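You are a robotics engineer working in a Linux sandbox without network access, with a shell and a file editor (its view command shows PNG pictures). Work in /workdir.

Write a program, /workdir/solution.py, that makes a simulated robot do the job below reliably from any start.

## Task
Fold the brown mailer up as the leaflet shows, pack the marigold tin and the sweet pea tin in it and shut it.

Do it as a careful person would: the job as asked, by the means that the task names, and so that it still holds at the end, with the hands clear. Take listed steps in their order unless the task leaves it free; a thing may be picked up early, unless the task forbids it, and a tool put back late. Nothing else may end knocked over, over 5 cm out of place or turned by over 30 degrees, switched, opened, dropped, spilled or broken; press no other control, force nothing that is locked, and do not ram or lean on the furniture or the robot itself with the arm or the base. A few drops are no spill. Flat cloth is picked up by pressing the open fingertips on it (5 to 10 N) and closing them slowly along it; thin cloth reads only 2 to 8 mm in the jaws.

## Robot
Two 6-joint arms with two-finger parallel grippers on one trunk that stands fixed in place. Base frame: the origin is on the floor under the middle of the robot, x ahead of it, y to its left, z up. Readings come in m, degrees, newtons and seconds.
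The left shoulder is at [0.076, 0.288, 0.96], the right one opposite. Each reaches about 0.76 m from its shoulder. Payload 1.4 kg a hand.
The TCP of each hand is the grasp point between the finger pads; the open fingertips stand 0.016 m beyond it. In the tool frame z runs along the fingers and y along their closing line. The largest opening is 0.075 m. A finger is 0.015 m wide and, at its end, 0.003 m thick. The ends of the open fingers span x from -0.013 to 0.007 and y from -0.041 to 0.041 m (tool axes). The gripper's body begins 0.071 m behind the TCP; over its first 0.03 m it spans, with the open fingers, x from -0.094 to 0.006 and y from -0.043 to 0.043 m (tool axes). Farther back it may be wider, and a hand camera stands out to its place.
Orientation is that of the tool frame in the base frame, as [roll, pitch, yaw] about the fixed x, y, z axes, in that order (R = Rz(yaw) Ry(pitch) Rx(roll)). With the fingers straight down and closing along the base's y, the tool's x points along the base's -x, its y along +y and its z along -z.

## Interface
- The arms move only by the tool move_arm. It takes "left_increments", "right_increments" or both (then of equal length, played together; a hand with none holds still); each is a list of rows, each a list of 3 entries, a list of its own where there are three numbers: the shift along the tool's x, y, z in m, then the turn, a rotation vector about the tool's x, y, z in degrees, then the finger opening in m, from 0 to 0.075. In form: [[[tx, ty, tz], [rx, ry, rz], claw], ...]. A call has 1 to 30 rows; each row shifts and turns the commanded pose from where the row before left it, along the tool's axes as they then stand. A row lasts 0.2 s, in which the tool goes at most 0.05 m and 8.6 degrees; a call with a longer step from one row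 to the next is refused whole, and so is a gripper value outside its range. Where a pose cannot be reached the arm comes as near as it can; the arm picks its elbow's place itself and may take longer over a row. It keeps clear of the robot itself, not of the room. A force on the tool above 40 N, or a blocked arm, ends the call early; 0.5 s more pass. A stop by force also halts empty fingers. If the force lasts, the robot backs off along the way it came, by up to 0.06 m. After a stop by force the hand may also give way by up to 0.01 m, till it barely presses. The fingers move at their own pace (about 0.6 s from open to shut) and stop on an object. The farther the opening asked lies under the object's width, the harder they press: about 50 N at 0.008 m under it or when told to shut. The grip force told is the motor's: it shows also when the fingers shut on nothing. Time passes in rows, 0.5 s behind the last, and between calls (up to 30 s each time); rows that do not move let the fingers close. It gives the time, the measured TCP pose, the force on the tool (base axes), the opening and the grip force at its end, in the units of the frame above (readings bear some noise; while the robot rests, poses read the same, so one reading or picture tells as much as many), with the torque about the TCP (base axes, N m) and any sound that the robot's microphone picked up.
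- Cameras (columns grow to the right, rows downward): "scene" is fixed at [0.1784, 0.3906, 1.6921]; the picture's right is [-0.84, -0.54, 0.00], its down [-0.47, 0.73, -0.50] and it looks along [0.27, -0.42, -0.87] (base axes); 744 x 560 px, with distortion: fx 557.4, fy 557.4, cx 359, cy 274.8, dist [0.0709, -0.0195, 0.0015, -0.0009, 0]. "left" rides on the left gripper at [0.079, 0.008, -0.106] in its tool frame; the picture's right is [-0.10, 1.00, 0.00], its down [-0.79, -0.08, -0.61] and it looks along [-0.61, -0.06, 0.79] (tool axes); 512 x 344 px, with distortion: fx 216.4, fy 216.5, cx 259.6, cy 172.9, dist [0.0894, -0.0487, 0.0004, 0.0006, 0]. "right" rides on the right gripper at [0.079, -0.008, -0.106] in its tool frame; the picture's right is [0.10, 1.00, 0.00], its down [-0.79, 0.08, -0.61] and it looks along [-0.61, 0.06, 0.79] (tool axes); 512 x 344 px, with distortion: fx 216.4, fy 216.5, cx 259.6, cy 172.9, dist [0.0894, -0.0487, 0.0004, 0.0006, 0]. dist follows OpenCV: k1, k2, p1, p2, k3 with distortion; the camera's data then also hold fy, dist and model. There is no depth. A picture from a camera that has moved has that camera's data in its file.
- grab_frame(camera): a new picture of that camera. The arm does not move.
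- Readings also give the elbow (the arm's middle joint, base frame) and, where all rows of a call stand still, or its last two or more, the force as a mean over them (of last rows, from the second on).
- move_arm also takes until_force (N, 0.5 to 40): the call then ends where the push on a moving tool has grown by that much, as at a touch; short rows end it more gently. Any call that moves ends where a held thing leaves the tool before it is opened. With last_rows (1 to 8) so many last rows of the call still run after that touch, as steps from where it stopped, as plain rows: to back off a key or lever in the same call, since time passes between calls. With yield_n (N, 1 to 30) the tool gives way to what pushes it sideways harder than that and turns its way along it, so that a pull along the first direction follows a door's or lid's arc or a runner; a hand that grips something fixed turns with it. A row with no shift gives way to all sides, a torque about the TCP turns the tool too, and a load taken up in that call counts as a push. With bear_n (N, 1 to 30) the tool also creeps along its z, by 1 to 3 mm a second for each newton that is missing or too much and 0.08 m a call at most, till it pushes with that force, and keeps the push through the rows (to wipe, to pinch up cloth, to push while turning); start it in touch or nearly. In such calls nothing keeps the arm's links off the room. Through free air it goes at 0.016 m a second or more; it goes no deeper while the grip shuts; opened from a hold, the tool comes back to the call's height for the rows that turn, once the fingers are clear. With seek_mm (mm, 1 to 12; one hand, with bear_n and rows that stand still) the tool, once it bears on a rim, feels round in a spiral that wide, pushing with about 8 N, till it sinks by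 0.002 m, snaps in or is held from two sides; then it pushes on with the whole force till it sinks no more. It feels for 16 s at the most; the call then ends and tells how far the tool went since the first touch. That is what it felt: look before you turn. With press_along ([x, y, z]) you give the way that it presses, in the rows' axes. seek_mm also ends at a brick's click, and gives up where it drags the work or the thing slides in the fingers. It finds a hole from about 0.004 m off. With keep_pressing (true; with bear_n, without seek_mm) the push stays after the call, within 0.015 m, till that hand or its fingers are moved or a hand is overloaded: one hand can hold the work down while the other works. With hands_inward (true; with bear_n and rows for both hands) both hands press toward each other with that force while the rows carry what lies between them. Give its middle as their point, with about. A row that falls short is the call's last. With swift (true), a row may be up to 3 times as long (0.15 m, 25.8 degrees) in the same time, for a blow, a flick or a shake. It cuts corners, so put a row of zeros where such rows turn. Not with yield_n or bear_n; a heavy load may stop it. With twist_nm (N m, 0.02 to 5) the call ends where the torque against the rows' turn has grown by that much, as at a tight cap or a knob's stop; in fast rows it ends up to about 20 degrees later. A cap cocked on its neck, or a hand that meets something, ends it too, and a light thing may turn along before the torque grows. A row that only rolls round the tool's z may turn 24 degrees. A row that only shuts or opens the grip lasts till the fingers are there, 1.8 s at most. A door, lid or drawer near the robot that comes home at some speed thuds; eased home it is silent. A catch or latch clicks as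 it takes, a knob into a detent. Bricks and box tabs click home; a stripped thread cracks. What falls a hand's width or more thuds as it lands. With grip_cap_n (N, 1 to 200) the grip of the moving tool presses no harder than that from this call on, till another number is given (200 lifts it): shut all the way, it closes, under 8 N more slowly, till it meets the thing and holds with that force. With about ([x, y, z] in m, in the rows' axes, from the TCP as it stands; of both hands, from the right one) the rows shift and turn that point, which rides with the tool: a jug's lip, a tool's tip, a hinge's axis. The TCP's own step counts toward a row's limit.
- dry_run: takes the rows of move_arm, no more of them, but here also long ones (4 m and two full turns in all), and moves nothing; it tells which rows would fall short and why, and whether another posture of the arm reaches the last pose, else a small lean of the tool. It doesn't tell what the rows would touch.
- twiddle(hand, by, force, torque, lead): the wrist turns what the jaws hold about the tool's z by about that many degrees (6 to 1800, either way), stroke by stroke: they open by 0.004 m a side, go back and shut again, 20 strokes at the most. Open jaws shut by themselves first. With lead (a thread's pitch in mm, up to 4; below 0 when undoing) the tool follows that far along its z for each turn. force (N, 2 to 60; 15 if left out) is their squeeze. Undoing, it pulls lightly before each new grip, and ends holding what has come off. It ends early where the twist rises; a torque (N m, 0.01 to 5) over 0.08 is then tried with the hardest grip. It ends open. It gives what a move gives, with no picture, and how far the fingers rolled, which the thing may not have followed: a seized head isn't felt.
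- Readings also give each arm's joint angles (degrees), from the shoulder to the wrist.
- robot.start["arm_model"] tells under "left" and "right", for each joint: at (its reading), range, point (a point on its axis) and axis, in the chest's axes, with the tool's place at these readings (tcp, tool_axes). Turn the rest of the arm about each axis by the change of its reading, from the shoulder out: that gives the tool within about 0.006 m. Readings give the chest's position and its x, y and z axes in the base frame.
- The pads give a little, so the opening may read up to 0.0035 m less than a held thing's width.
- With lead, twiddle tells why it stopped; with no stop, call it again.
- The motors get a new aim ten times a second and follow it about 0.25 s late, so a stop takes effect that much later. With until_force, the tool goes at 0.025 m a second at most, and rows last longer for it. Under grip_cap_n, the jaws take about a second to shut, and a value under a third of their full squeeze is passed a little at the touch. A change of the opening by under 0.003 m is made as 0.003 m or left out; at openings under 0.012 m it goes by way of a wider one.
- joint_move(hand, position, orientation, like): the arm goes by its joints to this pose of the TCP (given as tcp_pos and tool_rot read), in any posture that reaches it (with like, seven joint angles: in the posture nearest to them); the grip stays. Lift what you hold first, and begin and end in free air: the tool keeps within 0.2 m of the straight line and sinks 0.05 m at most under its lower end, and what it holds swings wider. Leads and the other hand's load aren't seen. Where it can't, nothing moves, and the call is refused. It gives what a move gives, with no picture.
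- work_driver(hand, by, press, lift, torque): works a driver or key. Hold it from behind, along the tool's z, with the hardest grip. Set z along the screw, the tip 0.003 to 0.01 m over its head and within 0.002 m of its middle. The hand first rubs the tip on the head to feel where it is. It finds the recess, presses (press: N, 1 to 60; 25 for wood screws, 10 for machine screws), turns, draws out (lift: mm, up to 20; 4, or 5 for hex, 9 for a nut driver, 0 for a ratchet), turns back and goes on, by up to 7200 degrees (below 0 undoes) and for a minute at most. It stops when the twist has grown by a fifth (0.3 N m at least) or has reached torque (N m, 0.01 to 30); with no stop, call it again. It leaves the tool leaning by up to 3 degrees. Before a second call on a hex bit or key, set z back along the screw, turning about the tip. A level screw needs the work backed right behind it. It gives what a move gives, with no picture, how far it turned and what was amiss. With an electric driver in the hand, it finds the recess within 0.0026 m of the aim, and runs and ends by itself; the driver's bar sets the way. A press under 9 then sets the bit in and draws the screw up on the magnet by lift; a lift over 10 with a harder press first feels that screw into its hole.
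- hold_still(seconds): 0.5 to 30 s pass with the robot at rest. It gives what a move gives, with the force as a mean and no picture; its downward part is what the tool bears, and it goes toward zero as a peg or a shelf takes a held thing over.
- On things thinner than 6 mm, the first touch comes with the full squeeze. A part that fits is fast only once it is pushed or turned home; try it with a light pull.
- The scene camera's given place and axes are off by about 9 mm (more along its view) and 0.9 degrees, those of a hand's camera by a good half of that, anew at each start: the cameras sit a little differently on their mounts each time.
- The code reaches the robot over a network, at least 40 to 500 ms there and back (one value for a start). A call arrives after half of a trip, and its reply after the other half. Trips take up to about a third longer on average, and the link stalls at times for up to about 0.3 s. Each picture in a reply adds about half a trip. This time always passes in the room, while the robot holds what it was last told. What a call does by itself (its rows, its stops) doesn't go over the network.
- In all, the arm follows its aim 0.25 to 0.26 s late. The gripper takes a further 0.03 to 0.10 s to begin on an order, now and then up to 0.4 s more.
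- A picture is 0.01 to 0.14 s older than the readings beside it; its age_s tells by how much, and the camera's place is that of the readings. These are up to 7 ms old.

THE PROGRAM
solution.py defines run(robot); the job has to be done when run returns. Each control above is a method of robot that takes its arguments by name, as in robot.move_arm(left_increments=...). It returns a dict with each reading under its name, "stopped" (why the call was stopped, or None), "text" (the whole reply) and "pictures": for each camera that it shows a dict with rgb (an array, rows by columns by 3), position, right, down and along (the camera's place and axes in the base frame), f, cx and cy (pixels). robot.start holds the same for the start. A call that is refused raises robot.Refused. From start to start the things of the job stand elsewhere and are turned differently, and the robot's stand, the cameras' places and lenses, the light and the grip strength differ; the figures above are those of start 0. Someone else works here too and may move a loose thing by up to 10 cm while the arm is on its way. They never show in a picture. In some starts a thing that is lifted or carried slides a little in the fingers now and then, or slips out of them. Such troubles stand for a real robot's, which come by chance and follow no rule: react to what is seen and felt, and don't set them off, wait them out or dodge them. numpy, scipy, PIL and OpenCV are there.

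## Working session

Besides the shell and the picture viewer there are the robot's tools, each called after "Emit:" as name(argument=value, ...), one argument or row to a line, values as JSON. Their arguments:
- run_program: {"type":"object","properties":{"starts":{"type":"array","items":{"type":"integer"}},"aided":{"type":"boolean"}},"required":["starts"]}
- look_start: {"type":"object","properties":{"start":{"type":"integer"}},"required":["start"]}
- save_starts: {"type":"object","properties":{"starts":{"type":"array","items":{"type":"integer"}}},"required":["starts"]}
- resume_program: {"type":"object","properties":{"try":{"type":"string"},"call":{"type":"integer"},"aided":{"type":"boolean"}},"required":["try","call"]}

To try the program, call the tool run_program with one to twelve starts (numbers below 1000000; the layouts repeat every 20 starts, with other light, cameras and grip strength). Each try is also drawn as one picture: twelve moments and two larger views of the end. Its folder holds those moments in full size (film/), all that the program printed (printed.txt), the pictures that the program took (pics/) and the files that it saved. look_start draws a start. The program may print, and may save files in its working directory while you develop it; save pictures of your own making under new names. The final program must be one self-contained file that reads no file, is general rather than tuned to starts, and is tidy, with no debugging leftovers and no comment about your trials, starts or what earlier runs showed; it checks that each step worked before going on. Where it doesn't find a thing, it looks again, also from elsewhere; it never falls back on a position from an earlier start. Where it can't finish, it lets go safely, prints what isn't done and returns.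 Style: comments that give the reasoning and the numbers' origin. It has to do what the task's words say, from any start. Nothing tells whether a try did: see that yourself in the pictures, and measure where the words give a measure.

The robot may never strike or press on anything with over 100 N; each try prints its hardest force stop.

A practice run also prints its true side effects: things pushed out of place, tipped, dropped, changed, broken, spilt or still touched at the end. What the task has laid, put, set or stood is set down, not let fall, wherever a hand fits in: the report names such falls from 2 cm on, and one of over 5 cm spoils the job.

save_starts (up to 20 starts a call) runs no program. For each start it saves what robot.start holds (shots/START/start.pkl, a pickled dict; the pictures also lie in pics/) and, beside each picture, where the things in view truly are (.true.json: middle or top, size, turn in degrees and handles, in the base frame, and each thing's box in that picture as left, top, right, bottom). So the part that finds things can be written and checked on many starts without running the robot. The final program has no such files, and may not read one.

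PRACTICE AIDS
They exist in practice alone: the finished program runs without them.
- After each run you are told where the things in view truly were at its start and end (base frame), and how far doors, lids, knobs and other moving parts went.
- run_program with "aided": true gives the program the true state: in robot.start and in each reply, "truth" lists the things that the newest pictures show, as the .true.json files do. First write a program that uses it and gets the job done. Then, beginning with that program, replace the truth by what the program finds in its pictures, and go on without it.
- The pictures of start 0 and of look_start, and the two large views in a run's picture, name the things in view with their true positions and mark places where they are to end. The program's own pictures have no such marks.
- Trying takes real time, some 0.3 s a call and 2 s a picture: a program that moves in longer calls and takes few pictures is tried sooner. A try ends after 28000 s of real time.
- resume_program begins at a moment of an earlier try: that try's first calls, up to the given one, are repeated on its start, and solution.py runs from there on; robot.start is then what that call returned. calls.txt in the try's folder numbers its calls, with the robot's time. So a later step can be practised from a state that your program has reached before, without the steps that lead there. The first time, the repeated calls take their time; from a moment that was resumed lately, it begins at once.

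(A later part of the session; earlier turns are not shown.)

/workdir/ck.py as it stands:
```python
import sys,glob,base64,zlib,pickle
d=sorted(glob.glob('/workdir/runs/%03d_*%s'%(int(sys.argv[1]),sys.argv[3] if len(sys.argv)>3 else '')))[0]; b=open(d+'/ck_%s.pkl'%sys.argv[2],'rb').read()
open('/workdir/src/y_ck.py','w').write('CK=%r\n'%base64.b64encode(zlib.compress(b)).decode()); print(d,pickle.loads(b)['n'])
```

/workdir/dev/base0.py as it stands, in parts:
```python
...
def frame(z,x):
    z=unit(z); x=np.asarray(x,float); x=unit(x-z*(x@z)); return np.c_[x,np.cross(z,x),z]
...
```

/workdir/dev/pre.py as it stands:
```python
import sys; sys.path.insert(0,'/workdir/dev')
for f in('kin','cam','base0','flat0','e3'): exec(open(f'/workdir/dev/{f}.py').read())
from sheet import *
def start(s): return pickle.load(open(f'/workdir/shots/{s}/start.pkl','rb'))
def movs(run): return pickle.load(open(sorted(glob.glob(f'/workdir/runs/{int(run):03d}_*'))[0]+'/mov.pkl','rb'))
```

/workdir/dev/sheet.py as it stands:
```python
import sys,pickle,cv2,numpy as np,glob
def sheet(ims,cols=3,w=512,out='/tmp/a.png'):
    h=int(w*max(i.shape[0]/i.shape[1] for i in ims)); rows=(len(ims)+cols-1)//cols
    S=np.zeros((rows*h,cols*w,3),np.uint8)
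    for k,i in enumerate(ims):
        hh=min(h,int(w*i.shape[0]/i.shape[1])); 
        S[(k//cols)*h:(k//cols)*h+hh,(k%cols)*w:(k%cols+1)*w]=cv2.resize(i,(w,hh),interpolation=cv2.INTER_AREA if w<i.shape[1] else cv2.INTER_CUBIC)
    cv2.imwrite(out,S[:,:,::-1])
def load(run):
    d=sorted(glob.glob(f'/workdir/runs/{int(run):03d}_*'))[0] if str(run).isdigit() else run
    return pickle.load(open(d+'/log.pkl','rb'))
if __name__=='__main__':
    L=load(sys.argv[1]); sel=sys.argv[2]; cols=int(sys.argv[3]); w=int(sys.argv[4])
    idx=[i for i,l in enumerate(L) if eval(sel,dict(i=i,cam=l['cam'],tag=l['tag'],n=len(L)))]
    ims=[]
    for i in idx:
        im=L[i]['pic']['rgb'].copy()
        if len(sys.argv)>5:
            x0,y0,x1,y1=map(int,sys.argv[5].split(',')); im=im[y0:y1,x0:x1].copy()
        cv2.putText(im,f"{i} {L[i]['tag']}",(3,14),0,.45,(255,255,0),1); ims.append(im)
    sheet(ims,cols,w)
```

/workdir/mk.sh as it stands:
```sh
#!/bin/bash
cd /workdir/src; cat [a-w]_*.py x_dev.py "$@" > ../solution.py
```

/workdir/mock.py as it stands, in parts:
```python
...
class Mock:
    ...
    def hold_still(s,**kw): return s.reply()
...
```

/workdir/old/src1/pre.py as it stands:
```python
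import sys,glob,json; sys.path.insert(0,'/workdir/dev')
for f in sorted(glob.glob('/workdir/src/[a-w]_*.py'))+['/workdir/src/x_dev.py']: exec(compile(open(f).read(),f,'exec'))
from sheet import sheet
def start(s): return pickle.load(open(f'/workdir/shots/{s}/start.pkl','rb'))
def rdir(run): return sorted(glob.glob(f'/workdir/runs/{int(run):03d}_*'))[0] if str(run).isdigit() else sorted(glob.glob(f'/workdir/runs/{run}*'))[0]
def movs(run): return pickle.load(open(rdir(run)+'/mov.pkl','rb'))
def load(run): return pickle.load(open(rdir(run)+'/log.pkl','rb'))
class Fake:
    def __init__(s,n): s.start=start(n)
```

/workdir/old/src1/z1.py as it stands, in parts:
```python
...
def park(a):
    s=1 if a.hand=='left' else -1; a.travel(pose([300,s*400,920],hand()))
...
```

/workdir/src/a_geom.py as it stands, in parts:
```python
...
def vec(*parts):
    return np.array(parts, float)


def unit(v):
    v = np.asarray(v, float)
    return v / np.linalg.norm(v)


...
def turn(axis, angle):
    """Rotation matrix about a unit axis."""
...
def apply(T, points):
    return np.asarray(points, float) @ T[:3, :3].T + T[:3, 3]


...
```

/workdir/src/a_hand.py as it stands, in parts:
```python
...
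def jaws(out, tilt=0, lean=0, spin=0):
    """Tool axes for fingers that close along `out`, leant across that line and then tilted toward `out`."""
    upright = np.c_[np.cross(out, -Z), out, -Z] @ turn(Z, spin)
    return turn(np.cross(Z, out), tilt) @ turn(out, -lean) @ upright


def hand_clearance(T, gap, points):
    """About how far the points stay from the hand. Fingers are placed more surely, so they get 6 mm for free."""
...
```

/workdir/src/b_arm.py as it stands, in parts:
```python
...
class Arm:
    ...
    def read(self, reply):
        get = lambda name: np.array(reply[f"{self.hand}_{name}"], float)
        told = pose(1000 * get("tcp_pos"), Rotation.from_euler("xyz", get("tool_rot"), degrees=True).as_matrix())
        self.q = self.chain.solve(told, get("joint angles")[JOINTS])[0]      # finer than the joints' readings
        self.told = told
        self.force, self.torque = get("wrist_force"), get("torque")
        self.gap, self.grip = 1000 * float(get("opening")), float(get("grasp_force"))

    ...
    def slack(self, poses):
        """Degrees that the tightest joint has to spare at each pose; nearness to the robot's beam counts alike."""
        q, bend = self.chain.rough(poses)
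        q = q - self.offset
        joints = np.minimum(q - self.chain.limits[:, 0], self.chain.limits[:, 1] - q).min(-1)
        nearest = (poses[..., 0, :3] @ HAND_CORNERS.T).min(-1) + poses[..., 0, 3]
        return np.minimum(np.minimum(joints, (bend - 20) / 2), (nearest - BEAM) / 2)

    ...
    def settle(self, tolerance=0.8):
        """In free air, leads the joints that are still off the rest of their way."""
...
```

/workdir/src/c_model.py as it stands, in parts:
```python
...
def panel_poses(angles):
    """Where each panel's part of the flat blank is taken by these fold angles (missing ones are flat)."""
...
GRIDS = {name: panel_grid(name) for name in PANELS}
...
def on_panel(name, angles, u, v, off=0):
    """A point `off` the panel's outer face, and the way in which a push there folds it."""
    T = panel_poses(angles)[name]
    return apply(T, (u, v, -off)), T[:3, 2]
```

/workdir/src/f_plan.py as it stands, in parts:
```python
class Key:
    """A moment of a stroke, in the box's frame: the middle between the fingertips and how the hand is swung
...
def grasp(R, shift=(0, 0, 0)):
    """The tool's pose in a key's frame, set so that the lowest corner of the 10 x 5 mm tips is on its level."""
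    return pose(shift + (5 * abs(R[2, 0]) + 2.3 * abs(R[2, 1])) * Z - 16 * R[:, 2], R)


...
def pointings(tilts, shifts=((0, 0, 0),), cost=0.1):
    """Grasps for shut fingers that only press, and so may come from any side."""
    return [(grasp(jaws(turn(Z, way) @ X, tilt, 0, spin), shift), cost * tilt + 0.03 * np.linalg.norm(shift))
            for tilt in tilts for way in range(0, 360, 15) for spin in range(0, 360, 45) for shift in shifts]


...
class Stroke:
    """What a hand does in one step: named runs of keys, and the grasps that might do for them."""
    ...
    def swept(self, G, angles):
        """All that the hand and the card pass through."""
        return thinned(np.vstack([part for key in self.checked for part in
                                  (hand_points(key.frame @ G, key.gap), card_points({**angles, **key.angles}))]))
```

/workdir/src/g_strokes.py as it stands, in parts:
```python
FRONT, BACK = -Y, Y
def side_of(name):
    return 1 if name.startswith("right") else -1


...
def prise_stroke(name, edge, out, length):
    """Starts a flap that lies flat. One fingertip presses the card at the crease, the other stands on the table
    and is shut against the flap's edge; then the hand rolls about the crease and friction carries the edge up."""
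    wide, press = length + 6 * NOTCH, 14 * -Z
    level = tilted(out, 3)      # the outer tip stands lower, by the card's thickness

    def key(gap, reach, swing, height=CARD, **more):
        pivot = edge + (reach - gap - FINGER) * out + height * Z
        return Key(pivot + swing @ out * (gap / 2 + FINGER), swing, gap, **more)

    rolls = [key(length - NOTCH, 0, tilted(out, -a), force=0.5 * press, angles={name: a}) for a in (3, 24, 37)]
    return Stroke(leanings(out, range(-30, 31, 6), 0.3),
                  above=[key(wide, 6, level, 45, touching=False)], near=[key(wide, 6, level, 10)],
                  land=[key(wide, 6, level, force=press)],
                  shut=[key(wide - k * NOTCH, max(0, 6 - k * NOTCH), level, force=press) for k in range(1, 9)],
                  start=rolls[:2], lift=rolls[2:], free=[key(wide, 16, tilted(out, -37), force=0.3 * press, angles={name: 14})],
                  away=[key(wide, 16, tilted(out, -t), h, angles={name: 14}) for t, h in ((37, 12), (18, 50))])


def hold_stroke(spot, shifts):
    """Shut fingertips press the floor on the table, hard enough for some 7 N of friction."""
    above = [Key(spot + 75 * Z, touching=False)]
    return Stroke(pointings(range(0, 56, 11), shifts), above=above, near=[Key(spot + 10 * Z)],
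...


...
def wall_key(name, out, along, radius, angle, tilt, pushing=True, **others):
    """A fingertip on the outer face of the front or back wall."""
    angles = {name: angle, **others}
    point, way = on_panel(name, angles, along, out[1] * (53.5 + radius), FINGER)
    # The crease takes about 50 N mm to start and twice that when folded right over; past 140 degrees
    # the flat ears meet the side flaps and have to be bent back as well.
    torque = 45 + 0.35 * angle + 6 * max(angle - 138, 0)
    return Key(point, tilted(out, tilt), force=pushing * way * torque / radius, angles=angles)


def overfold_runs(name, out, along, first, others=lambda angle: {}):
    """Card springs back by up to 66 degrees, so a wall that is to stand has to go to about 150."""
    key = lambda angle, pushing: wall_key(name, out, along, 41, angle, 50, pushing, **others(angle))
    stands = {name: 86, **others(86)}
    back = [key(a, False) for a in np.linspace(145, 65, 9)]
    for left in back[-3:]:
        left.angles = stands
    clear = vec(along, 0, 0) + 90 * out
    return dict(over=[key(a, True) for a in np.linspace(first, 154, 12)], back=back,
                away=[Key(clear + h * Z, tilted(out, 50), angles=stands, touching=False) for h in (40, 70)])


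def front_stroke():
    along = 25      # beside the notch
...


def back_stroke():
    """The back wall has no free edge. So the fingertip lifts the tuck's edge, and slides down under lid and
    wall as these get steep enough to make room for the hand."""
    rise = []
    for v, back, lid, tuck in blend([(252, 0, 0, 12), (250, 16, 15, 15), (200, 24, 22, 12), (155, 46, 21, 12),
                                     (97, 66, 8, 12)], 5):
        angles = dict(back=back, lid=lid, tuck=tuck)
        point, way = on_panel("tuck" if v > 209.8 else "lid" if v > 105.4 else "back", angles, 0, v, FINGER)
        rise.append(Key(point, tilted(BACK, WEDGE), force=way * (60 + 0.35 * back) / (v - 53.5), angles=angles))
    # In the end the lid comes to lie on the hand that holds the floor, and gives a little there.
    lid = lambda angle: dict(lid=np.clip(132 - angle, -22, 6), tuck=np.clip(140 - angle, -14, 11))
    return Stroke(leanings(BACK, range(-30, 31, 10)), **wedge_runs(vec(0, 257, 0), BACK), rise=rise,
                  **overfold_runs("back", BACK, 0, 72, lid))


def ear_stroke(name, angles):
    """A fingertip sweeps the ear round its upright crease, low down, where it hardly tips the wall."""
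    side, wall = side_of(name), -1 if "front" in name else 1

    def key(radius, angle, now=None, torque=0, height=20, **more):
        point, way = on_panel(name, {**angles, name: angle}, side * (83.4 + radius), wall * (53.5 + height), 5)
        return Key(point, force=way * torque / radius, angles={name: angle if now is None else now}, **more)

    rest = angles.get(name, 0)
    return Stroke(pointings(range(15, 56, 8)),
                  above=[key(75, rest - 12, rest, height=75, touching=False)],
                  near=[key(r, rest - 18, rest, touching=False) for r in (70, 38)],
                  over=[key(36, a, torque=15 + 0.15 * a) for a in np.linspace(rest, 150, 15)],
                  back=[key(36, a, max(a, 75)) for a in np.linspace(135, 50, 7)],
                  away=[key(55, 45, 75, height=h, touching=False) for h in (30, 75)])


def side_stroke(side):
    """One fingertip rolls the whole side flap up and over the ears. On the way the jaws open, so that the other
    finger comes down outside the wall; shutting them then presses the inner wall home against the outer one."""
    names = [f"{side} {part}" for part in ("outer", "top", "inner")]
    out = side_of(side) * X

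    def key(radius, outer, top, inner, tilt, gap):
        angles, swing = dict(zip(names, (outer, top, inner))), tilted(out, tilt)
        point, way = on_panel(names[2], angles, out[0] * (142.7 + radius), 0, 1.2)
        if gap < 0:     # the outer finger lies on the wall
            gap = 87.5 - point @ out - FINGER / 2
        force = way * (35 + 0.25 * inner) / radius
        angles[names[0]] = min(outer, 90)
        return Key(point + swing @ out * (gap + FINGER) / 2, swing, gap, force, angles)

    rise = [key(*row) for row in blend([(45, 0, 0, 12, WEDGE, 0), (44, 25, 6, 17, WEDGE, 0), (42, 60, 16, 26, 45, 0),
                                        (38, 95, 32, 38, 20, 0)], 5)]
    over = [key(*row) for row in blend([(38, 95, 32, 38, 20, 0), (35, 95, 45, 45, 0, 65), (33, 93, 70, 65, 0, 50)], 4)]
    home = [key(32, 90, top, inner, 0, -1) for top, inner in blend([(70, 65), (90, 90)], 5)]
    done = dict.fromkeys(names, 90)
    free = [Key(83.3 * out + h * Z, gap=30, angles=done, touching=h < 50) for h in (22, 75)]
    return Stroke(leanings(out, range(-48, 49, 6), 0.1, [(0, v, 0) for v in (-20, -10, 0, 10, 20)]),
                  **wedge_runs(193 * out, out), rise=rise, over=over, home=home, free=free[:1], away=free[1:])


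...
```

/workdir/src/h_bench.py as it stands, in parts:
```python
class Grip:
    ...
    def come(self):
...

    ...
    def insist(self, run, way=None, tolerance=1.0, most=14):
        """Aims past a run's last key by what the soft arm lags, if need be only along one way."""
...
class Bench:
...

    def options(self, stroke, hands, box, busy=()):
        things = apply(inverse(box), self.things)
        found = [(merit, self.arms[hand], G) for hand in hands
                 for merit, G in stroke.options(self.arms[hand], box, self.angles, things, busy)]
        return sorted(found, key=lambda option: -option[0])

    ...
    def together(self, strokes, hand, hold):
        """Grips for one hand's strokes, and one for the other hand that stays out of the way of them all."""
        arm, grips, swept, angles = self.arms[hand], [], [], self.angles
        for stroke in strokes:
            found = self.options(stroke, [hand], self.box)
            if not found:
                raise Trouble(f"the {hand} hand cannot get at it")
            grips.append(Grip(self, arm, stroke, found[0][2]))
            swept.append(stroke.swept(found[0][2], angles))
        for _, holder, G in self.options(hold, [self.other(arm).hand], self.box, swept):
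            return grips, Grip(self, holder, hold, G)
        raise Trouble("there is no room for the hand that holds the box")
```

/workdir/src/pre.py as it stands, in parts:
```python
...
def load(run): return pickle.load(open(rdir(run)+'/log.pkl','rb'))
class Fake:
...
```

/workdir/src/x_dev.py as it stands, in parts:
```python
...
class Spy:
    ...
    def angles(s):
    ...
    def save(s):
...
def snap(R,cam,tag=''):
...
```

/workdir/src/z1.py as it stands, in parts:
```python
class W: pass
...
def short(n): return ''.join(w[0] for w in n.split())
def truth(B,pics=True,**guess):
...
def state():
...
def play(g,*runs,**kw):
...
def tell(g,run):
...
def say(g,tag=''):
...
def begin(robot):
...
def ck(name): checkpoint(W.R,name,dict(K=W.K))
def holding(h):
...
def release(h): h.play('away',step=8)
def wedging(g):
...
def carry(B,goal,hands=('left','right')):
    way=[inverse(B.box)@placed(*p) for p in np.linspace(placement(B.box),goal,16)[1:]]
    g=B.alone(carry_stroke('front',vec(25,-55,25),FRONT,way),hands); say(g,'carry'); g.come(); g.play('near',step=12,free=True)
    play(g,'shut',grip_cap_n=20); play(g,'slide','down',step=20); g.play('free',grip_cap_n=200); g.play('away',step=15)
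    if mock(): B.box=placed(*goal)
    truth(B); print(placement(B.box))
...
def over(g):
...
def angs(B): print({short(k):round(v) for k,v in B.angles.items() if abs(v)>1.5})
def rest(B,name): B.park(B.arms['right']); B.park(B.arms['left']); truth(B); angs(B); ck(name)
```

```bash
cd /workdir; python3 ck.py 47 canon; sed -i '/if k==7 and a.grip>=3: break/d' src/z1.py; sed -i 's/rolls = \[key(length - NOTCH, 0/rolls = [key(length - 2 * NOTCH, 0/' src/g_strokes.py
cat >> src/z1.py <<'E'
def floor_hold(side): return hold_stroke(vec(-side_of(side)*45,0,0),[(u,v,0) for u in(-25,0,25) for v in(-15,0,15)])
def ears(B,side,h=None):
    names=[side+' back ear',side+' front ear']
    gs,h=B.together([ear_stroke(n,B.angles) for n in names]+[side_stroke(side)],side,floor_hold(side))
    B.park(gs[0].arm); holding(h)
    for n,g in zip(names,gs):
        say(g,n); g.come(); g.play('near',step=15,free=True); g.arm.settle(); over(g); snap(W.R,'scene',n); play(g,'back'); g.play('away',step=12); truth(B,**{n:80})
    return gs[2],h
E
cat > src/t3.py <<'E'
def run(robot):
    R,B,L,Rt=begin(robot)
    try:
        truth(B); g,h=ears(B,'right'); angs(B); ck('ears')
        wedging(g); play(g,'rise'); snap(R,'scene'); play(g,'over'); snap(R,'scene'); snap(R,'right'); play(g,'home',step=4); snap(R,'right'); play(g,'free','away'); release(h); rest(B,'side')
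    finally: R.save()
E
./mk.sh y_ck.py z1.py t3.py; time python3 mock.py | tail -3 | cut -c1-900
```

```text
/workdir/runs/047_start17 183

[('run', "truth(B); g,h=ears(B,'right'); angs(B); ck('ears')"), ('ears', 'gs,h=B.together([ear_stroke(n,B.angles) for n in names]+[side_stroke(side)],side,floor_hold(side))')] Trouble('the right hand cannot get at it')
real	0m1.522s
user	0m1.579s
sys	0m0.084s
```

```bash
cd /workdir; python3 - <<'E'
p='src/h_bench.py'; s=open(p).read()
s=s.replace("def options(self, stroke, hands, box, busy=()):","def options(self, stroke, hands, box, busy=(), angles=None):").replace("box, self.angles, things, busy)]","box, angles or self.angles, things, busy)]")
s=s.replace("found = self.options(stroke, [hand], self.box)\n","found = self.options(stroke, [hand], self.box, angles=angles)\n").replace("            swept.append(stroke.swept(found[0][2], angles))\n","            swept.append(stroke.swept(found[0][2], angles))\n            angles = {**angles, **stroke.keys[-1].angles}\n")
open(p,'w').write(s)
E
cat > /tmp/q.py <<'E'
exec(open('/workdir/src/zpre2.txt').read())
A=dict(B.angles)
for side,arm in(('right',Rt),('left',L)):
  for n in(side+' back ear',side+' front ear'):
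    st=ear_stroke(n,A); print(n); why(st,arm,angles=A,n=2); A.update(st.keys[-1].angles)
  print('side'); why(side_stroke(side),arm,angles=A,n=3)
E
python3 /tmp/q.py
```

```text
right back ear
up [0.31, -0.55, 0.78] x [0.9, 0.5, 0.0] slack 29 at over9 [ 59.  36. 118. -10. 108. -67.] [(-4, 'near1'), (-4, 'over5'), (6, 'over2')]
up [0.44, -0.44, 0.78] x [-0.1, -0.9, -0.4] slack 38 at above0 [ 28.  32. 111.  -1.  80.  32.] [(-4, 'near1'), (-4, 'over2'), (-3, 'over5')]
right front ear
up [0.38, -0.1, 0.92] x [-0.8, -0.5, 0.3] slack 4 at over14 [ 46.  36. 114.   9.  79. 108.] [(6, 'over2'), (7, 'over14'), (9, 'back0')]
up [0.5, -0.13, 0.86] x [-0.8, -0.5, 0.4] slack 4 at over14 [ 44.  35. 122.  -5.  75. 108.] [(8, 'over2'), (9, 'over14'), (10, 'back0')]
side
up [-0.0, -0.1, 0.99] x [0.0, -1.0, -0.1] slack 19 at over3 [49. 50. 72. 55. 95. 49.] [(7, 'home4'), (8, 'free0'), (8, 'home1')]
up [-0.0, -0.21, 0.98] x [0.0, -1.0, -0.2] slack 21 at over3 [50. 47. 76. 49. 99. 50.] [(7, 'home4'), (8, 'free0'), (8, 'home1')]
up [-0.0, -0.21, 0.98] x [0.0, -1.0, -0.2] slack 20 at over3 [49. 48. 74. 50. 99. 49.] [(7, 'free0'), (7, 'home4'), (8, 'home1')]
left back ear
up [-0.71, -0.19, 0.68] x [0.7, 0.2, 0.7] slack 16 at over14 [ -8.  38. 132.   3.  43. 100.] [(-3, 'near1'), (-3, 'over2'), (6, 'table near1')]
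up [-0.52, 0.0, 0.86] x [0.9, 0.0, 0.5] slack 27 at above0 [-16.  47.  89.  54.  60.  72.] [(-4, 'over2'), (2, 'near1'), (2, 'over14')]
left front ear
up [-0.34, -0.2, 0.92] x [0.9, -0.3, 0.3] slack 16 at near1 [-14.  14. 155.   5.  68.  62.] [(8, 'over14'), (8, 'over5'), (9, 'back0')]
up [-0.45, -0.26, 0.86] x [0.9, -0.3, 0.4] slack 15 at near1 [-20.  18. 157.  -0.  60.  57.] [(8, 'over14'), (9, 'back0'), (9, 'over11')]
side
up [-0.0, -0.1, 0.99] x [0.0, -1.0, -0.1] slack 19 at above0 [-32.  49.  99.  63.  42. -43.] [(7, 'home4'), (8, 'free0'), (8, 'home1')]
up [-0.0, -0.21, 0.98] x [0.0, -1.0, -0.2] slack 26 at above0 [-33.  46. 104.  55.  38. -39.] [(7, 'home4'), (8, 'free0'), (8, 'home1')]
up [-0.0, -0.21, 0.98] x [0.0, -1.0, -0.2] slack 27 at above0 [-34.  45. 106.  55.  39. -40.] [(7, 'home4'), (8, 'free0'), (8, 'home1')]
```

```bash
cd /workdir; cat >> src/zpre2.txt <<'E'
def clash(st,G,angles,arm=None,box=None):
    names={id(k):'%s%d'%(r,i) for r,ks in st.runs.items() for i,k in enumerate(ks)}; o=[]
    for key in st.keys:
        T=key.frame@G; best=(99,'')
        for n,P in panel_poses({**angles,**key.angles}).items():
            pts=apply(P,GRIDS[n]); pts=pts[pts[:,2]>4]
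            if key.touching: pts=pts[np.linalg.norm(pts[:,None]-apply(T,[(0,s*key.gap/2,16) for s in(-1,1)]),axis=2).min(1)>17]
            if len(pts): best=min(best,(round(hand_clearance(T,key.gap,pts)),short(n)))
        if best[0]<6: o.append('%s:%d%s'%(names[id(key)],*best))
    print(' '.join(o),'| slack %.0f'%arm.slack(np.array([(B.box if box is None else box)@k.frame@G for k in st.keys])).min() if arm else '')
E
cat > /tmp/q.py <<'E'
exec(open('/workdir/src/zpre2.txt').read())
A=dict(B.angles); st=ear_stroke('right back ear',A)
for way in(0,15):
  for t in(39,55):
    for sp in(0,90,180,270): print(way,t,sp,end=' '); clash(st,grasp(jaws(turn(Z,way)@X,t,0,sp)),A,Rt)
E
python3 /tmp/q.py
```

```text
0 39 0 near1:-5rbe over0:-5rbe over1:-4rbe over2:-4rbe over3:-5rbe over10:5rw over11:0rw over12:-4rw over13:-8rw over14:-12rw back0:-7rw back1:-2rw back2:4rw | slack -34
0 39 90 near1:-8rw over0:-5rbe over1:-5rbe over2:-4rbe over3:-5rbe over4:-4rbe over5:-4rbe over6:-4rbe over7:-4rbe over14:4rw back4:-4rbe | slack 28
0 39 180 over0:-5rbe over1:-4rbe over2:-4rbe over3:-4rbe over6:4rw over7:0rw over8:-4rw over9:-10rw over10:-14rw over11:-13rw over12:-13rw over13:-14rw over14:-15rw back0:-15rw back1:-15rw back2:-13rw back3:-9rw back4:-2rw back5:2rw | slack 23
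0 39 270 over0:-5rbe over1:-5rbe over2:-4rbe over3:-3rbe over14:1rw | slack -19
0 55 0 near1:-5rbe over0:-5rbe over1:-4rbe over14:5rw | slack -32
0 55 90 over0:-5rbe over1:-5rbe over2:-4rbe over3:-4rbe over14:1rw | slack 33
0 55 180 over0:-5rbe over1:-4rbe over10:3rw over11:-1rw over12:-7rw over13:-10rw over14:-14rw back0:-9rw back1:-3rw back2:3rw | slack 27
0 55 270 over0:-4rbe over1:-4rbe over2:-4rbe over11:5ri over12:0ri over13:1ri over14:-1ri back0:0ri back1:3ri | slack -24
15 39 0 near1:-5rbe over0:-5rbe over1:-3rbe over2:-5rbe over3:-3rbe over8:3rw over9:-2rw over10:-7rw over11:-12rw over12:-16rw over13:-16rw over14:-15rw back0:-14rw back1:-13rw back2:-8rw back3:-1rw | slack -56
15 39 90 near1:-10rw over0:-7rw over1:-5rbe over2:-5rw over3:-4rbe over4:-4rbe over5:-4rbe over6:-5rbe over7:-4rbe over10:3rw over11:1rw over12:-1rw over13:-4rw over14:-7rw back0:-2rw back1:0rw back2:3rw back4:-3rbe | slack 22
15 39 180 over0:-5rbe over1:-3rbe over2:-4rbe over3:5rw over4:2rw over5:-2rw over6:-7rw over7:-11rw over8:-14rw over9:-14rw over10:-13rw over11:-15rw over12:-14rw over13:-14rw over14:-15rw back0:-15rw back1:-15rw back2:-14rw back3:-13rw back4:-14rw back5:-8rw back6:-2rw | slack 12
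15 39 270 over0:-5rbe over1:-5rbe over2:-4rbe over10:3rw over11:0rw over12:-4rw over13:-9rw over14:-15rw back0:-7rw back1:-1rw back2:3rw | slack 1
15 55 0 near1:-5rbe over0:-5rbe over1:-3rbe over12:5rw over13:0rw over14:-2rw back0:1rw | slack -61
15 55 90 over0:-5rbe over1:-5rbe over2:-4rbe over3:-3rbe over10:4rw over11:0rw over12:-4rw over13:-9rw over14:-15rw back0:-7rw back1:-1rw back2:4rw | slack 23
15 55 180 over0:-5rbe over1:-3rbe over8:3rw over9:-2rw over10:-7rw over11:-13rw over12:-14rw over13:-14rw over14:-14rw back0:-14rw back1:-14rw back2:-8rw back3:-1rw back4:5rw | slack 13
15 55 270 over0:-5rbe over11:4ri over12:0ri over13:-1ri over14:-2rw back0:-1rw back1:2ri | slack -1
```

```bash
cd /workdir; python3 - <<'E'
p='src/g_strokes.py'; s=open(p).read()
old=s[s.index('def ear_stroke'):s.index('def side_stroke')]
new='''def ear_stroke(name, angles):
    """A fingertip sweeps the ear round its upright crease, low down, where it hardly tips the wall."""
    side, wall = side_of(name), -1 if "front" in name else 1
    follow = -0.3 * side * (wall > 0)       # behind, the hand turns along a little, away from the lid's wing

    def key(radius, angle, now, torque=0, height=20, **more):
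        point, way = on_panel(name, {**angles, name: angle}, side * (83.4 + radius), wall * (53.5 + height), 5)
        return Key(point, turn(Z, follow * angle), force=way * torque / radius, angles={name: now}, **more)

    rest = angles.get(name, 0)
    return Stroke(pointings(range(15, 56, 8)),
                  above=[key(75, rest - 12, rest, height=75, touching=False)],
                  near=[key(r, rest - 18, rest + 5, touching=False) for r in (70, 38)],
                  over=[key(36, a, a + 14, 15 + 0.15 * a) for a in np.linspace(rest, 152, 15)],
                  back=[key(36, a, max(a + 14, 80)) for a in np.linspace(135, 50, 7)],
                  away=[key(55, 45, 80, height=h, touching=False) for h in (30, 75)])


'''
open(p,'w').write(s.replace(old,new))
E
cat > /tmp/q.py <<'E'
exec(open('/workdir/src/zpre2.txt').read())
A=dict(B.angles)
for side,arm in(('right',Rt),('left',L)):
  for n in(side+' back ear',side+' front ear'):
    st=ear_stroke(n,A); print(n); why(st,arm,angles=A,n=2); A.update(st.keys[-1].angles)
E
python3 /tmp/q.py;./mk.sh y_ck.py z1.py t3.py; time python3 mock.py | tail -3 | cut -c1-900
```

```text
right back ear
up [0.73, -0.0, 0.68] x [0.0, -1.0, -0.0] slack 21 at above0 [18. 54. 77. 36. 44. 18.] [(12, 'over2'), (13, 'near1'), (16, 'back3')]
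up [0.82, -0.0, 0.57] x [0.0, -1.0, -0.0] slack 23 at above0 [16. 56. 79. 30. 36. 19.] [(12, 'over2'), (13, 'near1'), (15, 'over14')]
right front ear
up [0.71, 0.19, 0.68] x [0.7, 0.2, -0.7] slack 33 at near0 [ 39.  25. 138.  -7.  48. -56.] [(12, 'over2'), (13, 'near1'), (13, 'over5')]
up [0.71, -0.19, 0.68] x [0.7, -0.2, -0.7] slack 18 at near0 [ 47.  21. 153. -37.  70. -20.] [(12, 'over2'), (15, 'near1'), (15, 'over5')]
left back ear
up [-0.63, 0.0, 0.78] x [0.5, -0.7, 0.4] slack 13 at above0 [-15.  59.  68.  69.  54.  20.] [(11, 'near1'), (11, 'over2'), (14, 'over8')]
up [-0.52, 0.0, 0.86] x [0.6, -0.7, 0.4] slack 18 at above0 [-12.  54.  73.  64.  61.  24.] [(10, 'near1'), (10, 'over2'), (14, 'over8')]
left front ear
up [-0.61, -0.16, 0.78] x [0.8, 0.2, 0.6] slack 16 at over14 [ -7.  26. 150.  -3.  51. 100.] [(15, 'back0'), (15, 'over14'), (15, 'over2')]
up [-0.22, -0.13, 0.97] x [0.9, -0.3, 0.2] slack 18 at near0 [-16.  11. 154.  12.  75.  59.] [(13, 'back0'), (13, 'over14'), (13, 'over5')]
mock ok ['hold left up [-0.1, -0.17, 0.98] x [0.3, -1.0, -0.1] at [ -0. -15.   3.]', 'right back ear right up [0.73, -0.0, 0.68] x [0.0, -1.0, -0.0] at [0. 0. 2.]', 'right front ear right up [0.71, 0.19, 0.68] x [0.7, 0.2, -0.7] at [0. 0. 4.]', "{'f': 80, 'b': 69, 'l': 6, 't': 9, 'li': 11, 'lfe': -6, 'lbe': -6, 'ri': 8, 'rfe': 80, 'rbe': 80}", 'CK ears 199', ' right up [-0.0, -0.5, 0.87] x [0.0, -0.9, -0.5] at [ 0. 10.  3.]', "{'f': 80, 'b': 69, 'l': 6, 't': 9, 'li': 11, 'lfe': -6, 'lbe': -6, 'ri': 8, 'rfe': 80, 'rbe': 80}", 'CK side 216']
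real	0m6.152s
user	0m6.303s
sys	0m0.040s
```

Emit:
resume_program(
  try="047_start17",
  call=183,
  aided=true,
)

```text
start 17: the program ran to its end; ended at 476 s after 47 calls; force stops 0; side effects: none; picture: runs/048_start17/film.png
truly, at the start (base frame, m): brown mailer middle [0.356, 0.076, 0.741], turned -77.0 degrees; marigold tin middle [0.4, -0.254, 0.764], turned -82.0 degrees; brown mailer inside top [0.36, 0.076, 0.742], turned -77.0 degrees; sweet pea tin middle [0.49, -0.235, 0.764], turned -74.0 degrees; brown mailer front wall middle [0.279, 0.058, 0.741], turned to 0.0 degrees (shut 90.0, open 0.0); brown mailer left front ear middle [0.256, 0.162, 0.741], turned to -0.0 degrees (shut 90.0, open 0.0); brown mailer left outer wall middle [0.331, 0.185, 0.741], turned to -0.0 degrees (shut 90.0, open 0.0); brown mailer left wall top middle [0.324, 0.212, 0.741], turned to 0.0 degrees (shut 90.0, open 0.0); brown mailer back wall middle [0.434, 0.094, 0.741], turned to -0.0 degrees (shut 90.0, open 0.0); brown mailer left back ear middle [0.408, 0.197, 0.741], turned to 0.0 degrees (shut 90.0, open 0.0); brown mailer right front ear middle [0.304, -0.046, 0.741], turned to -0.0 degrees (shut 90.0, open 0.0); brown mailer right outer wall middle [0.381, -0.034, 0.741], turned to -0.0 degrees (shut 90.0, open 0.0); brown mailer left inner wall middle [0.318, 0.239, 0.741], turned to 0.0 degrees (shut 90.0, open 0.0); seed tin board middle [0.445, -0.244, 0.745], turned -78.0 degrees; brown mailer right wall top middle [0.388, -0.061, 0.741], turned to 0.0 degrees (shut 90.0, open 0.0); brown mailer right back ear middle [0.456, -0.011, 0.741], turned to 0.0 degrees (shut 90.0, open 0.0)
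truly, at the end (base frame, m): brown mailer middle [0.355, 0.139, 0.741], turned -84.0 degrees; marigold tin middle [0.4, -0.254, 0.764], turned -82.0 degrees; brown mailer inside top [0.359, 0.14, 0.742], turned -84.0 degrees; sweet pea tin middle [0.49, -0.235, 0.764], turned -74.0 degrees; brown mailer left inner wall middle [0.336, 0.306, 0.746], turned to 11.1 degrees (shut 90.0, open 0.0); brown mailer left wall top middle [0.339, 0.279, 0.741], turned to 0.0 degrees (shut 90.0, open 0.0); brown mailer left front ear middle [0.279, 0.238, 0.763], turned to -6.0 degrees (shut 90.0, open 0.0); brown mailer left lid wing middle [0.442, 0.247, 0.837], turned to 0.1 degrees (shut 90.0, open 0.0); brown mailer left outer wall middle [0.342, 0.251, 0.741], turned to 0.1 degrees (shut 90.0, open 0.0); brown mailer left back ear middle [0.409, 0.253, 0.761], turned to -5.7 degrees (shut 90.0, open 0.0); seed tin board middle [0.445, -0.244, 0.745], turned -78.0 degrees; brown mailer tuck flap middle [0.477, 0.153, 0.906], turned to 9.1 degrees (shut 90.0, open 0.0); brown mailer lid middle [0.452, 0.151, 0.835], turned to 5.5 degrees (shut 90.0, open 0.0); brown mailer front wall middle [0.293, 0.132, 0.765], turned to 69.8 degrees (shut 90.0, open 0.0); brown mailer back wall middle [0.42, 0.147, 0.764], turned to 62.0 degrees (shut 90.0, open 0.0); brown mailer right front ear middle [0.324, 0.046, 0.772], turned to 75.7 degrees (shut 90.0, open 0.0)
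truly, parts that move: brown mailer front wall turns from 90 (shut) to 0 (open) degrees: 0 at the start, 0 to 146.5 on the way, 69.8 at the end; brown mailer left front ear turns from 90 (shut) to 0 (open) degrees: -0 at the start, -18.4 to -0 on the way, -6 at the end; brown mailer left outer wall turns from 90 (shut) to 0 (open) degrees: -0 at the start, -0.1 to 0.2 on the way, 0.1 at the end; brown mailer left wall top turns from 90 (shut) to 0 (open) degrees: 0 at the start, -0.3 to 5.2 on the way, 0 at the end; brown mailer back wall turns from 90 (shut) to 0 (open) degrees: -0 at the start, -0.1 to 146.5 on the way, 62 at the end; brown mailer left back ear turns from 90 (shut) to 0 (open) degrees: 0 at the start, -14.5 to 0 on the way, -5.7 at the end; brown mailer right front ear turns from 90 (shut) to 0 (open) degrees: -0 at the start, -18.4 to 143.6 on the way, 75.7 at the end; brown mailer right outer wall turns from 90 (shut) to 0 (open) degrees: -0 at the start, -0.1 to 99 on the way, 73.2 at the end
hold left up [-0.1, -0.17, 0.98] x [0.3, -1.0, -0.1] at [ -0. -15.   3.]
187 press lag [4. 8. 3.] g0.0/36 F [-1. -3. 15.]   
right back ear right up [0.73, -0.0, 0.68] x [0.0, -1.0, -0.0] at [0. 0. 2.]
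195 over lag [-0. -2.  0.] g0.0/41 F [ 3. -1.  2.] b=62 rbe=140  
195 over lag [-0. -2.  0.] g0.0/41 F [ 3. -1.  2.]   
197 back lag [ 2. -0. -0.] g0.0/41 F [ 1. -4.  3.] rbe=74  
right front ear right up [0.71, 0.19, 0.68] x [0.7, 0.2, -0.7] at [0. 0. 4.]
206 over lag [ 0.  3. -1.] g0.0/41 F [0. 2. 1.] f=70 rfe=144  
206 over lag [ 0.  3. -1.] g0.0/41 F [0. 2. 1.]   
208 back lag [1. 2. 1.] g0.0/41 F [-3.  2. -2.] rfe=76  
{'f': 70, 'b': 62, 'l': 6, 't': 9, 'li': 11, 'lfe': -6, 'lbe': -6, 'ri': 8, 'rfe': 76, 'rbe': 74}
CK ears 210
 right up [-0.0, -0.5, 0.87] x [0.0, -0.9, -0.5] at [ 0. 10.  3.]
216 under lag [-1. -2.  0.] g0.0/41 F [ 3. -0.  3.] ri=11  
218 rise lag [ 2.  2. -2.] g0.0/41 F [ 3. -2.  2.] ro=99 rt=23 ri=37 rfe=115 rbe=109  
220 over lag [ 15.  -1. -15.] g50.4/1 F [-2. -0.  7.] ro=88 rt=10 ri=93 rfe=98 rbe=96  
223 home lag [ 10.  -2. -19.] g24.7/46 F [-1. -1.  7.] ro=91 rt=14 ri=112 rfe=91 rbe=91  
225 free lag [ 12.  -4. -21.] g30.2/4 F [-2.  0.  3.] ri=106  
226 away lag [2. 4. 2.] g29.5/0 F [ 0.  1. -2.] ro=74 ri=73 rfe=83 rbe=81  
{'f': 70, 'b': 62, 'l': 6, 't': 9, 'li': 11, 'lfe': -6, 'lbe': -6, 'ro': 73, 'rt': 12, 'ri': 60, 'rfe': 76, 'rbe': 74}
CK side 230
```

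```bash
cd /workdir; cat > /tmp/q.py <<'E'
exec(open('/workdir/src/pre.py').read())
P=load(48); print([(p['cam'],p['n']) for p in P])
sel=[p for p in P if p['n']>=218][:5]
for p in sel: print(p['n'],{n:t['now'] for n,t in p['truth'].items() if n in p['fresh'] and 'now' in t})
ims=[p['pic']['rgb'] for p in sel if p['cam']=='right']
cv2.imwrite('/tmp/a.png',cv2.resize(np.hstack([i[60:300,120:400] for i in ims]),None,fx=2.2,fy=2.2,interpolation=cv2.INTER_CUBIC)[...,::-1])
E
python3 /tmp/q.py
```

```text
[('scene', 184), ('scene', 196), ('scene', 199), ('scene', 207), ('scene', 210), ('scene', 219), ('scene', 221), ('right', 222), ('right', 224), ('scene', 230)]
219 {'front wall': 69.8, 'left front ear': -6.0, 'left outer wall': 0.1, 'left wall top': 0.0, 'back wall': 61.8, 'left back ear': -5.7, 'right front ear': 114.8, 'right outer wall': 99.0, 'right wall top': 23.1, 'right back ear': 109.0, 'right inner wall': 37.2, 'right lid wing': 0.1}
221 {'front wall': 69.1, 'left front ear': -6.0, 'left outer wall': 0.1, 'left wall top': 0.0, 'back wall': 61.5, 'left back ear': -5.7, 'right front ear': 98.4, 'right outer wall': 88.5, 'right wall top': 10.5, 'right back ear': 95.8, 'right inner wall': 93.0, 'right lid wing': 0.1}
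222 {'front wall': 69.1, 'left front ear': -6.0, 'left outer wall': 0.1, 'left wall top': 0.0, 'back wall': 61.5, 'left back ear': -5.7, 'right front ear': 98.5, 'right outer wall': 88.5, 'right wall top': 10.5, 'right back ear': 95.9, 'right inner wall': 93.0, 'right lid wing': 0.1}
224 {'front wall': 69.7, 'left front ear': -6.0, 'left outer wall': 0.1, 'left wall top': 0.0, 'back wall': 61.9, 'left back ear': -5.7, 'right front ear': 91.4, 'right outer wall': 90.8, 'right wall top': 13.9, 'right back ear': 90.7, 'right inner wall': 112.1, 'right lid wing': 0.1}
230 {'front wall': 69.8, 'left front ear': -6.0, 'left outer wall': 0.1, 'left wall top': 0.0, 'back wall': 62.0, 'left back ear': -5.7, 'right front ear': 75.7, 'left inner wall': 11.1, 'left lid wing': 0.1, 'lid': 5.5, 'tuck flap': 9.1}
```

View /tmp/a.png

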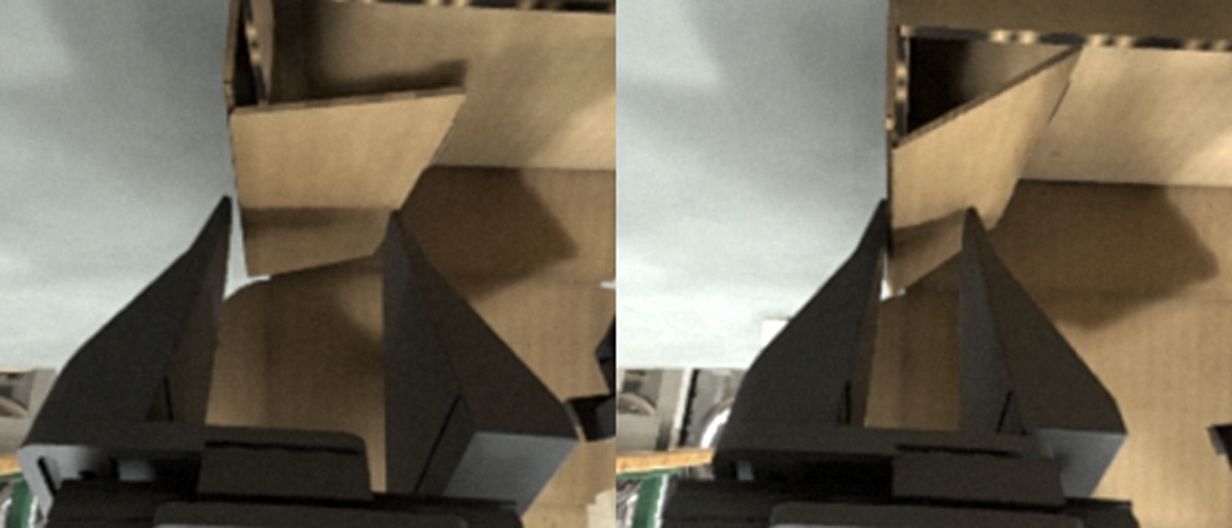

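```bash
cd /workdir; python3 ck.py 47 set
cat >> src/z1.py <<'E'
def deeper(g,name,out,along,targets):
    for t,F in targets:
        ks=[wall_key(name,out,along,41,a,50) for a in np.linspace(100,t,8)]
        for k in ks: k.force=unit(k.force)*min(np.linalg.norm(k.force),F)
        ks[-1].force=unit(ks[-1].force)*F; g.stroke.runs['x']=ks; g.play('x'); g.insist('x',unit(ks[-1].force)); print(t,F,end=': '); tell(g,'x')
        g.play([wall_key(name,out,along,41,a,50,False) for a in np.linspace(t-8,70,9)]); print('   rest',state())
E
cat > src/t3.py <<'E'
def run(robot):
    R,B,L,Rt=begin(robot)
    try:
        (g,),h=B.together([back_stroke()],'left',hold_stroke(vec(0,-32,0),[(u,v,0) for u in(-30,0,30) for v in(-6,0,10)]))
        holding(h); wedging(g); play(g,'rise'); g.play(g.stroke.runs['over'][:4]); deeper(g,'back',BACK,0,[(154,5),(160,6),(166,7),(172,8)]); g.play('away'); truth(B,back=86,lid=-5); release(h); angs(B)
        B.angles['back']=min(B.angles['back'],88)
        (g,),h=B.together([front_stroke()],'right',hold_stroke(vec(0,5,0),[(u,v,0) for u in(-30,0,30) for v in(-5,0,5)]))
        B.park(Rt); holding(h); wedging(g); play(g,'rise'); g.play(g.stroke.runs['over'][:4]); deeper(g,'front',FRONT,25,[(154,5),(160,6),(166,7),(172,8)]); g.play('away'); truth(B,front=86); release(h)
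        rest(B,'walls')
    finally: R.save()
E
./mk.sh y_ck.py z1.py t3.py; time python3 mock.py | tail -3 | cut -c1-200
```

```text
/workdir/runs/047_start17 137
mock ok ['hold right up [-0.0, -0.82, 0.57] x [-1.0, 0.0, -0.0] at [-0. -0.  2.]', ' left up [-0.34, -0.0, 0.94] x [-0.9, 0.0, -0.3] at [-1.  0.  4.]', '   rest ', '   rest ', '   rest ', '   rest ', 
real	0m13.095s
user	0m12.796s
sys	0m0.188s
```

Emit:
resume_program(
  try="047_start17",
  call=137,
  aided=true,
)

```text
start 17: the program ran to its end; ended at 408 s after 57 calls; force stops 0; side effects: none; picture: runs/049_start17/film.png
truly, at the start (base frame, m): brown mailer middle [0.356, 0.076, 0.741], turned -77.0 degrees; marigold tin middle [0.4, -0.254, 0.764], turned -82.0 degrees; brown mailer inside top [0.36, 0.076, 0.742], turned -77.0 degrees; sweet pea tin middle [0.49, -0.235, 0.764], turned -74.0 degrees; brown mailer front wall middle [0.279, 0.058, 0.741], turned to 0.0 degrees (shut 90.0, open 0.0); brown mailer left front ear middle [0.256, 0.162, 0.741], turned to -0.0 degrees (shut 90.0, open 0.0); brown mailer left outer wall middle [0.331, 0.185, 0.741], turned to -0.0 degrees (shut 90.0, open 0.0); brown mailer left wall top middle [0.324, 0.212, 0.741], turned to 0.0 degrees (shut 90.0, open 0.0); brown mailer back wall middle [0.434, 0.094, 0.741], turned to -0.0 degrees (shut 90.0, open 0.0); brown mailer left back ear middle [0.408, 0.197, 0.741], turned to 0.0 degrees (shut 90.0, open 0.0); brown mailer right front ear middle [0.304, -0.046, 0.741], turned to -0.0 degrees (shut 90.0, open 0.0); brown mailer right outer wall middle [0.381, -0.034, 0.741], turned to -0.0 degrees (shut 90.0, open 0.0); brown mailer left inner wall middle [0.318,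 0.239, 0.741], turned to 0.0 degrees (shut 90.0, open 0.0); seed tin board middle [0.445, -0.244, 0.745], turned -78.0 degrees; brown mailer right wall top middle [0.388, -0.061, 0.741], turned to 0.0 degrees (shut 90.0, open 0.0); brown mailer right back ear middle [0.456, -0.011, 0.741], turned to 0.0 degrees (shut 90.0, open 0.0)
truly, at the end (base frame, m): brown mailer middle [0.346, 0.111, 0.741], turned -7.0 degrees; marigold tin middle [0.4, -0.254, 0.764], turned -82.0 degrees; brown mailer inside top [0.346, 0.115, 0.742], turned -7.0 degrees; sweet pea tin middle [0.49, -0.235, 0.764], turned -74.0 degrees; brown mailer left lid wing middle [0.255, 0.173, 0.847], turned to 0.1 degrees (shut 90.0, open 0.0); brown mailer tuck flap middle [0.351, 0.162, 0.92], turned to 6.8 degrees (shut 90.0, open 0.0); seed tin board middle [0.445, -0.244, 0.745], turned -78.0 degrees; brown mailer lid middle [0.351, 0.162, 0.845], turned to -7.6 degrees (shut 90.0, open 0.0); brown mailer left back ear middle [0.253, 0.189, 0.767], turned to -39.7 degrees (shut 90.0, open 0.0); brown mailer back wall middle [0.351, 0.162, 0.767], turned to 95.3 degrees (shut 90.0, open 0.0); brown mailer right lid wing middle [0.448, 0.151, 0.847], turned to 0.1 degrees (shut 90.0, open 0.0); brown mailer right back ear middle [0.454, 0.165, 0.767], turned to -39.7 degrees (shut 90.0, open 0.0); brown mailer left outer wall middle [0.234, 0.124, 0.741], turned to -0.0 degrees (shut 90.0, open 0.0); brown mailer left wall top middle [0.206, 0.127, 0.741], turned to 0.0 degrees (shut 90.0, open 0.0); brown mailer left inner wall middle [0.179, 0.131, 0.746], turned to 11.1 degrees (shut 90.0, open 0.0); brown mailer left front ear middle [0.237, 0.058, 0.766], turned to -38.4 degrees (shut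 90.0, open 0.0)
truly, parts that move: brown mailer front wall turns from 90 (shut) to 0 (open) degrees: 0 at the start, 0 to 162.6 on the way, 94.6 at the end; brown mailer left front ear turns from 90 (shut) to 0 (open) degrees: -0 at the start, -72.7 to -0 on the way, -38.4 at the end; brown mailer left outer wall turns from 90 (shut) to 0 (open) degrees: -0 at the start, -0.1 to 0.1 on the way, -0 at the end; brown mailer left wall top turns from 90 (shut) to 0 (open) degrees: 0 at the start, -0.3 to 5.2 on the way, 0 at the end; brown mailer back wall turns from 90 (shut) to 0 (open) degrees: -0 at the start, -0.1 to 163.6 on the way, 95.3 at the end; brown mailer left back ear turns from 90 (shut) to 0 (open) degrees: 0 at the start, -75.3 to 0 on the way, -39.7 at the end; brown mailer right front ear turns from 90 (shut) to 0 (open) degrees: -0 at the start, -72.7 to -0 on the way, -38.4 at the end; brown mailer right outer wall turns from 90 (shut) to 0 (open) degrees: -0 at the start, -0.1 to 0.1 on the way, 0 at the end
hold right up [-0.0, -0.82, 0.57] x [-1.0, 0.0, -0.0] at [-0. -0.  2.]
140 press lag [6. 5. 7.] g0.0/40 F [ 0. -4. 15.]   
 left up [-0.34, -0.0, 0.94] x [-0.9, 0.0, -0.3] at [-1.  0.  4.]
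147 under lag [-2. -6. -2.] g0.0/35 F [1. 5. 1.]   
149 rise lag [ 1.  2. -8.] g0.0/35 F [-2.  5.  7.] b=70 l=6 t=10  
154 5: 152 x lag [ 5. -2.  1.] g0.0/35 F [-2.  6.  9.] b=148 l=-2 t=9 lbe=-22 rbe=-22  
   rest b=78 l=5 lbe=-8 rbe=-8
160 6: 155 x lag [ 6. -2.  1.] g0.0/35 F [-4.  7. 12.] b=153 l=-10 lbe=-38 rbe=-38  
   rest b=86 l=-0 lbe=-21 rbe=-21
166 7: 158 x lag [ 6. -2.  2.] g0.0/35 F [-2.  6. 10.] b=162 l=-21 t=6 lbe=-71 rbe=-71  
   rest b=92 l=-6 lbe=-35 rbe=-35
172 8: 161 x lag [ 7. -2. -1.] g0.0/34 F [-3.  8. 17.] b=164 l=-24 lbe=-75 rbe=-75  
   rest b=96 l=-8 lbe=-40 rbe=-40
{'f': 13, 'b': 96, 'l': -8, 't': 7, 'li': 11, 'lbe': -40, 'ri': 8, 'rbe': -40}
hold left up [-0.0, -0.0, 1.0] x [-1.0, 0.0, 0.0] at [0. 0. 2.]
169 press lag [ 0. -2.  1.] g0.0/36 F [-1.  1. 15.]   
 right up [-0.0, -0.0, 1.0] x [-1.0, -0.0, 0.0] at [0. 0. 0.]
175 under lag [-0.  0. -0.] g0.0/41 F [-1. -3.  3.]   
176 rise lag [1. 5. 5.] g0.0/41 F [-3. -6. -1.] f=52  
154 5: 179 x lag [-1.  3.  1.] g0.0/41 F [-1. -7.  8.] f=146 lfe=-18 rfe=-18  
   rest f=79 lfe=-6 rfe=-6
160 6: 182 x lag [-1.  1. -0.] g0.0/41 F [-2. -7. 10.] f=152 lfe=-31 rfe=-31  
   rest f=86 lfe=-13 rfe=-13
166 7: 185 x lag [-0.  1.  1.] g0.0/41 F [-2. -7. 12.] f=160 lfe=-61 rfe=-61  
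   rest f=92 lfe=-34 rfe=-34
172 8: 187 x lag [ 1.  2. -1.] g0.0/41 F [-2. -6. 11.] f=163 lfe=-73 rfe=-73  
   rest f=95 lfe=-38 rfe=-38
{'f': 95, 'b': 95, 'l': -8, 't': 7, 'li': 11, 'lfe': -38, 'lbe': -40, 'ri': 8, 'rfe': -38, 'rbe': -40}
CK walls 194
```

```bash
cd /workdir; python3 ck.py 49 walls; python3 - <<'E'
p='src/g_strokes.py'; s=open(p).read()
s=s.replace("torque = 45 + 0.35 * angle + 6 * max(angle - 138, 0)","torque = 45 + 0.35 * angle + 7 * max(angle - 138, 0)").replace("np.linspace(first, 154, 12)","np.linspace(first, 165, 13)").replace("np.linspace(145, 65, 9)","np.linspace(155, 70, 9)").replace("stands = {name: 86, **others(86)}","stands = {name: 91, **others(91), **{f'{side} {name} ear': -30 for side in ('left', 'right')}}")
s=s.replace("lid=np.clip(132 - angle, -22, 6)","lid=np.clip(132 - angle, -33, 6)")
open(p,'w').write(s)
p='src/z1.py'; s=open(p).read()
s=s.replace("play(g,'shut',grip_cap_n=20);","g.play('shut',grip_cap_n=20); W.R.hold_still(seconds=.7);")
open(p,'w').write(s)
E
cat > src/t3.py <<'E'
def run(robot):
    R,B,L,Rt=begin(robot)
    try:
        carry(B,(350,130,-90)); rest(B,'canon'); g,h=ears(B,'right'); angs(B); ck('ears')
        wedging(g); play(g,'rise'); play(g,'over'); snap(R,'right'); play(g,'home',step=4); snap(R,'right'); play(g,'free','away'); release(h); rest(B,'side')
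    finally: R.save()
E
./mk.sh y_ck.py z1.py t3.py; time python3 mock.py | tail -3 | cut -c1-900
```

```text
/workdir/runs/049_start17 194
CK canon 203

[('run', "carry(B,(350,130,-90)); rest(B,'canon'); g,h=ears(B,'right'); angs(B); ck('ears')"), ('ears', 'gs,h=B.together([ear_stroke(n,B.angles) for n in names]+[side_stroke(side)],side,floor_hold(side))')] Trouble('the right hand cannot get at it')
real	0m2.509s
user	0m2.245s
sys	0m0.188s
```

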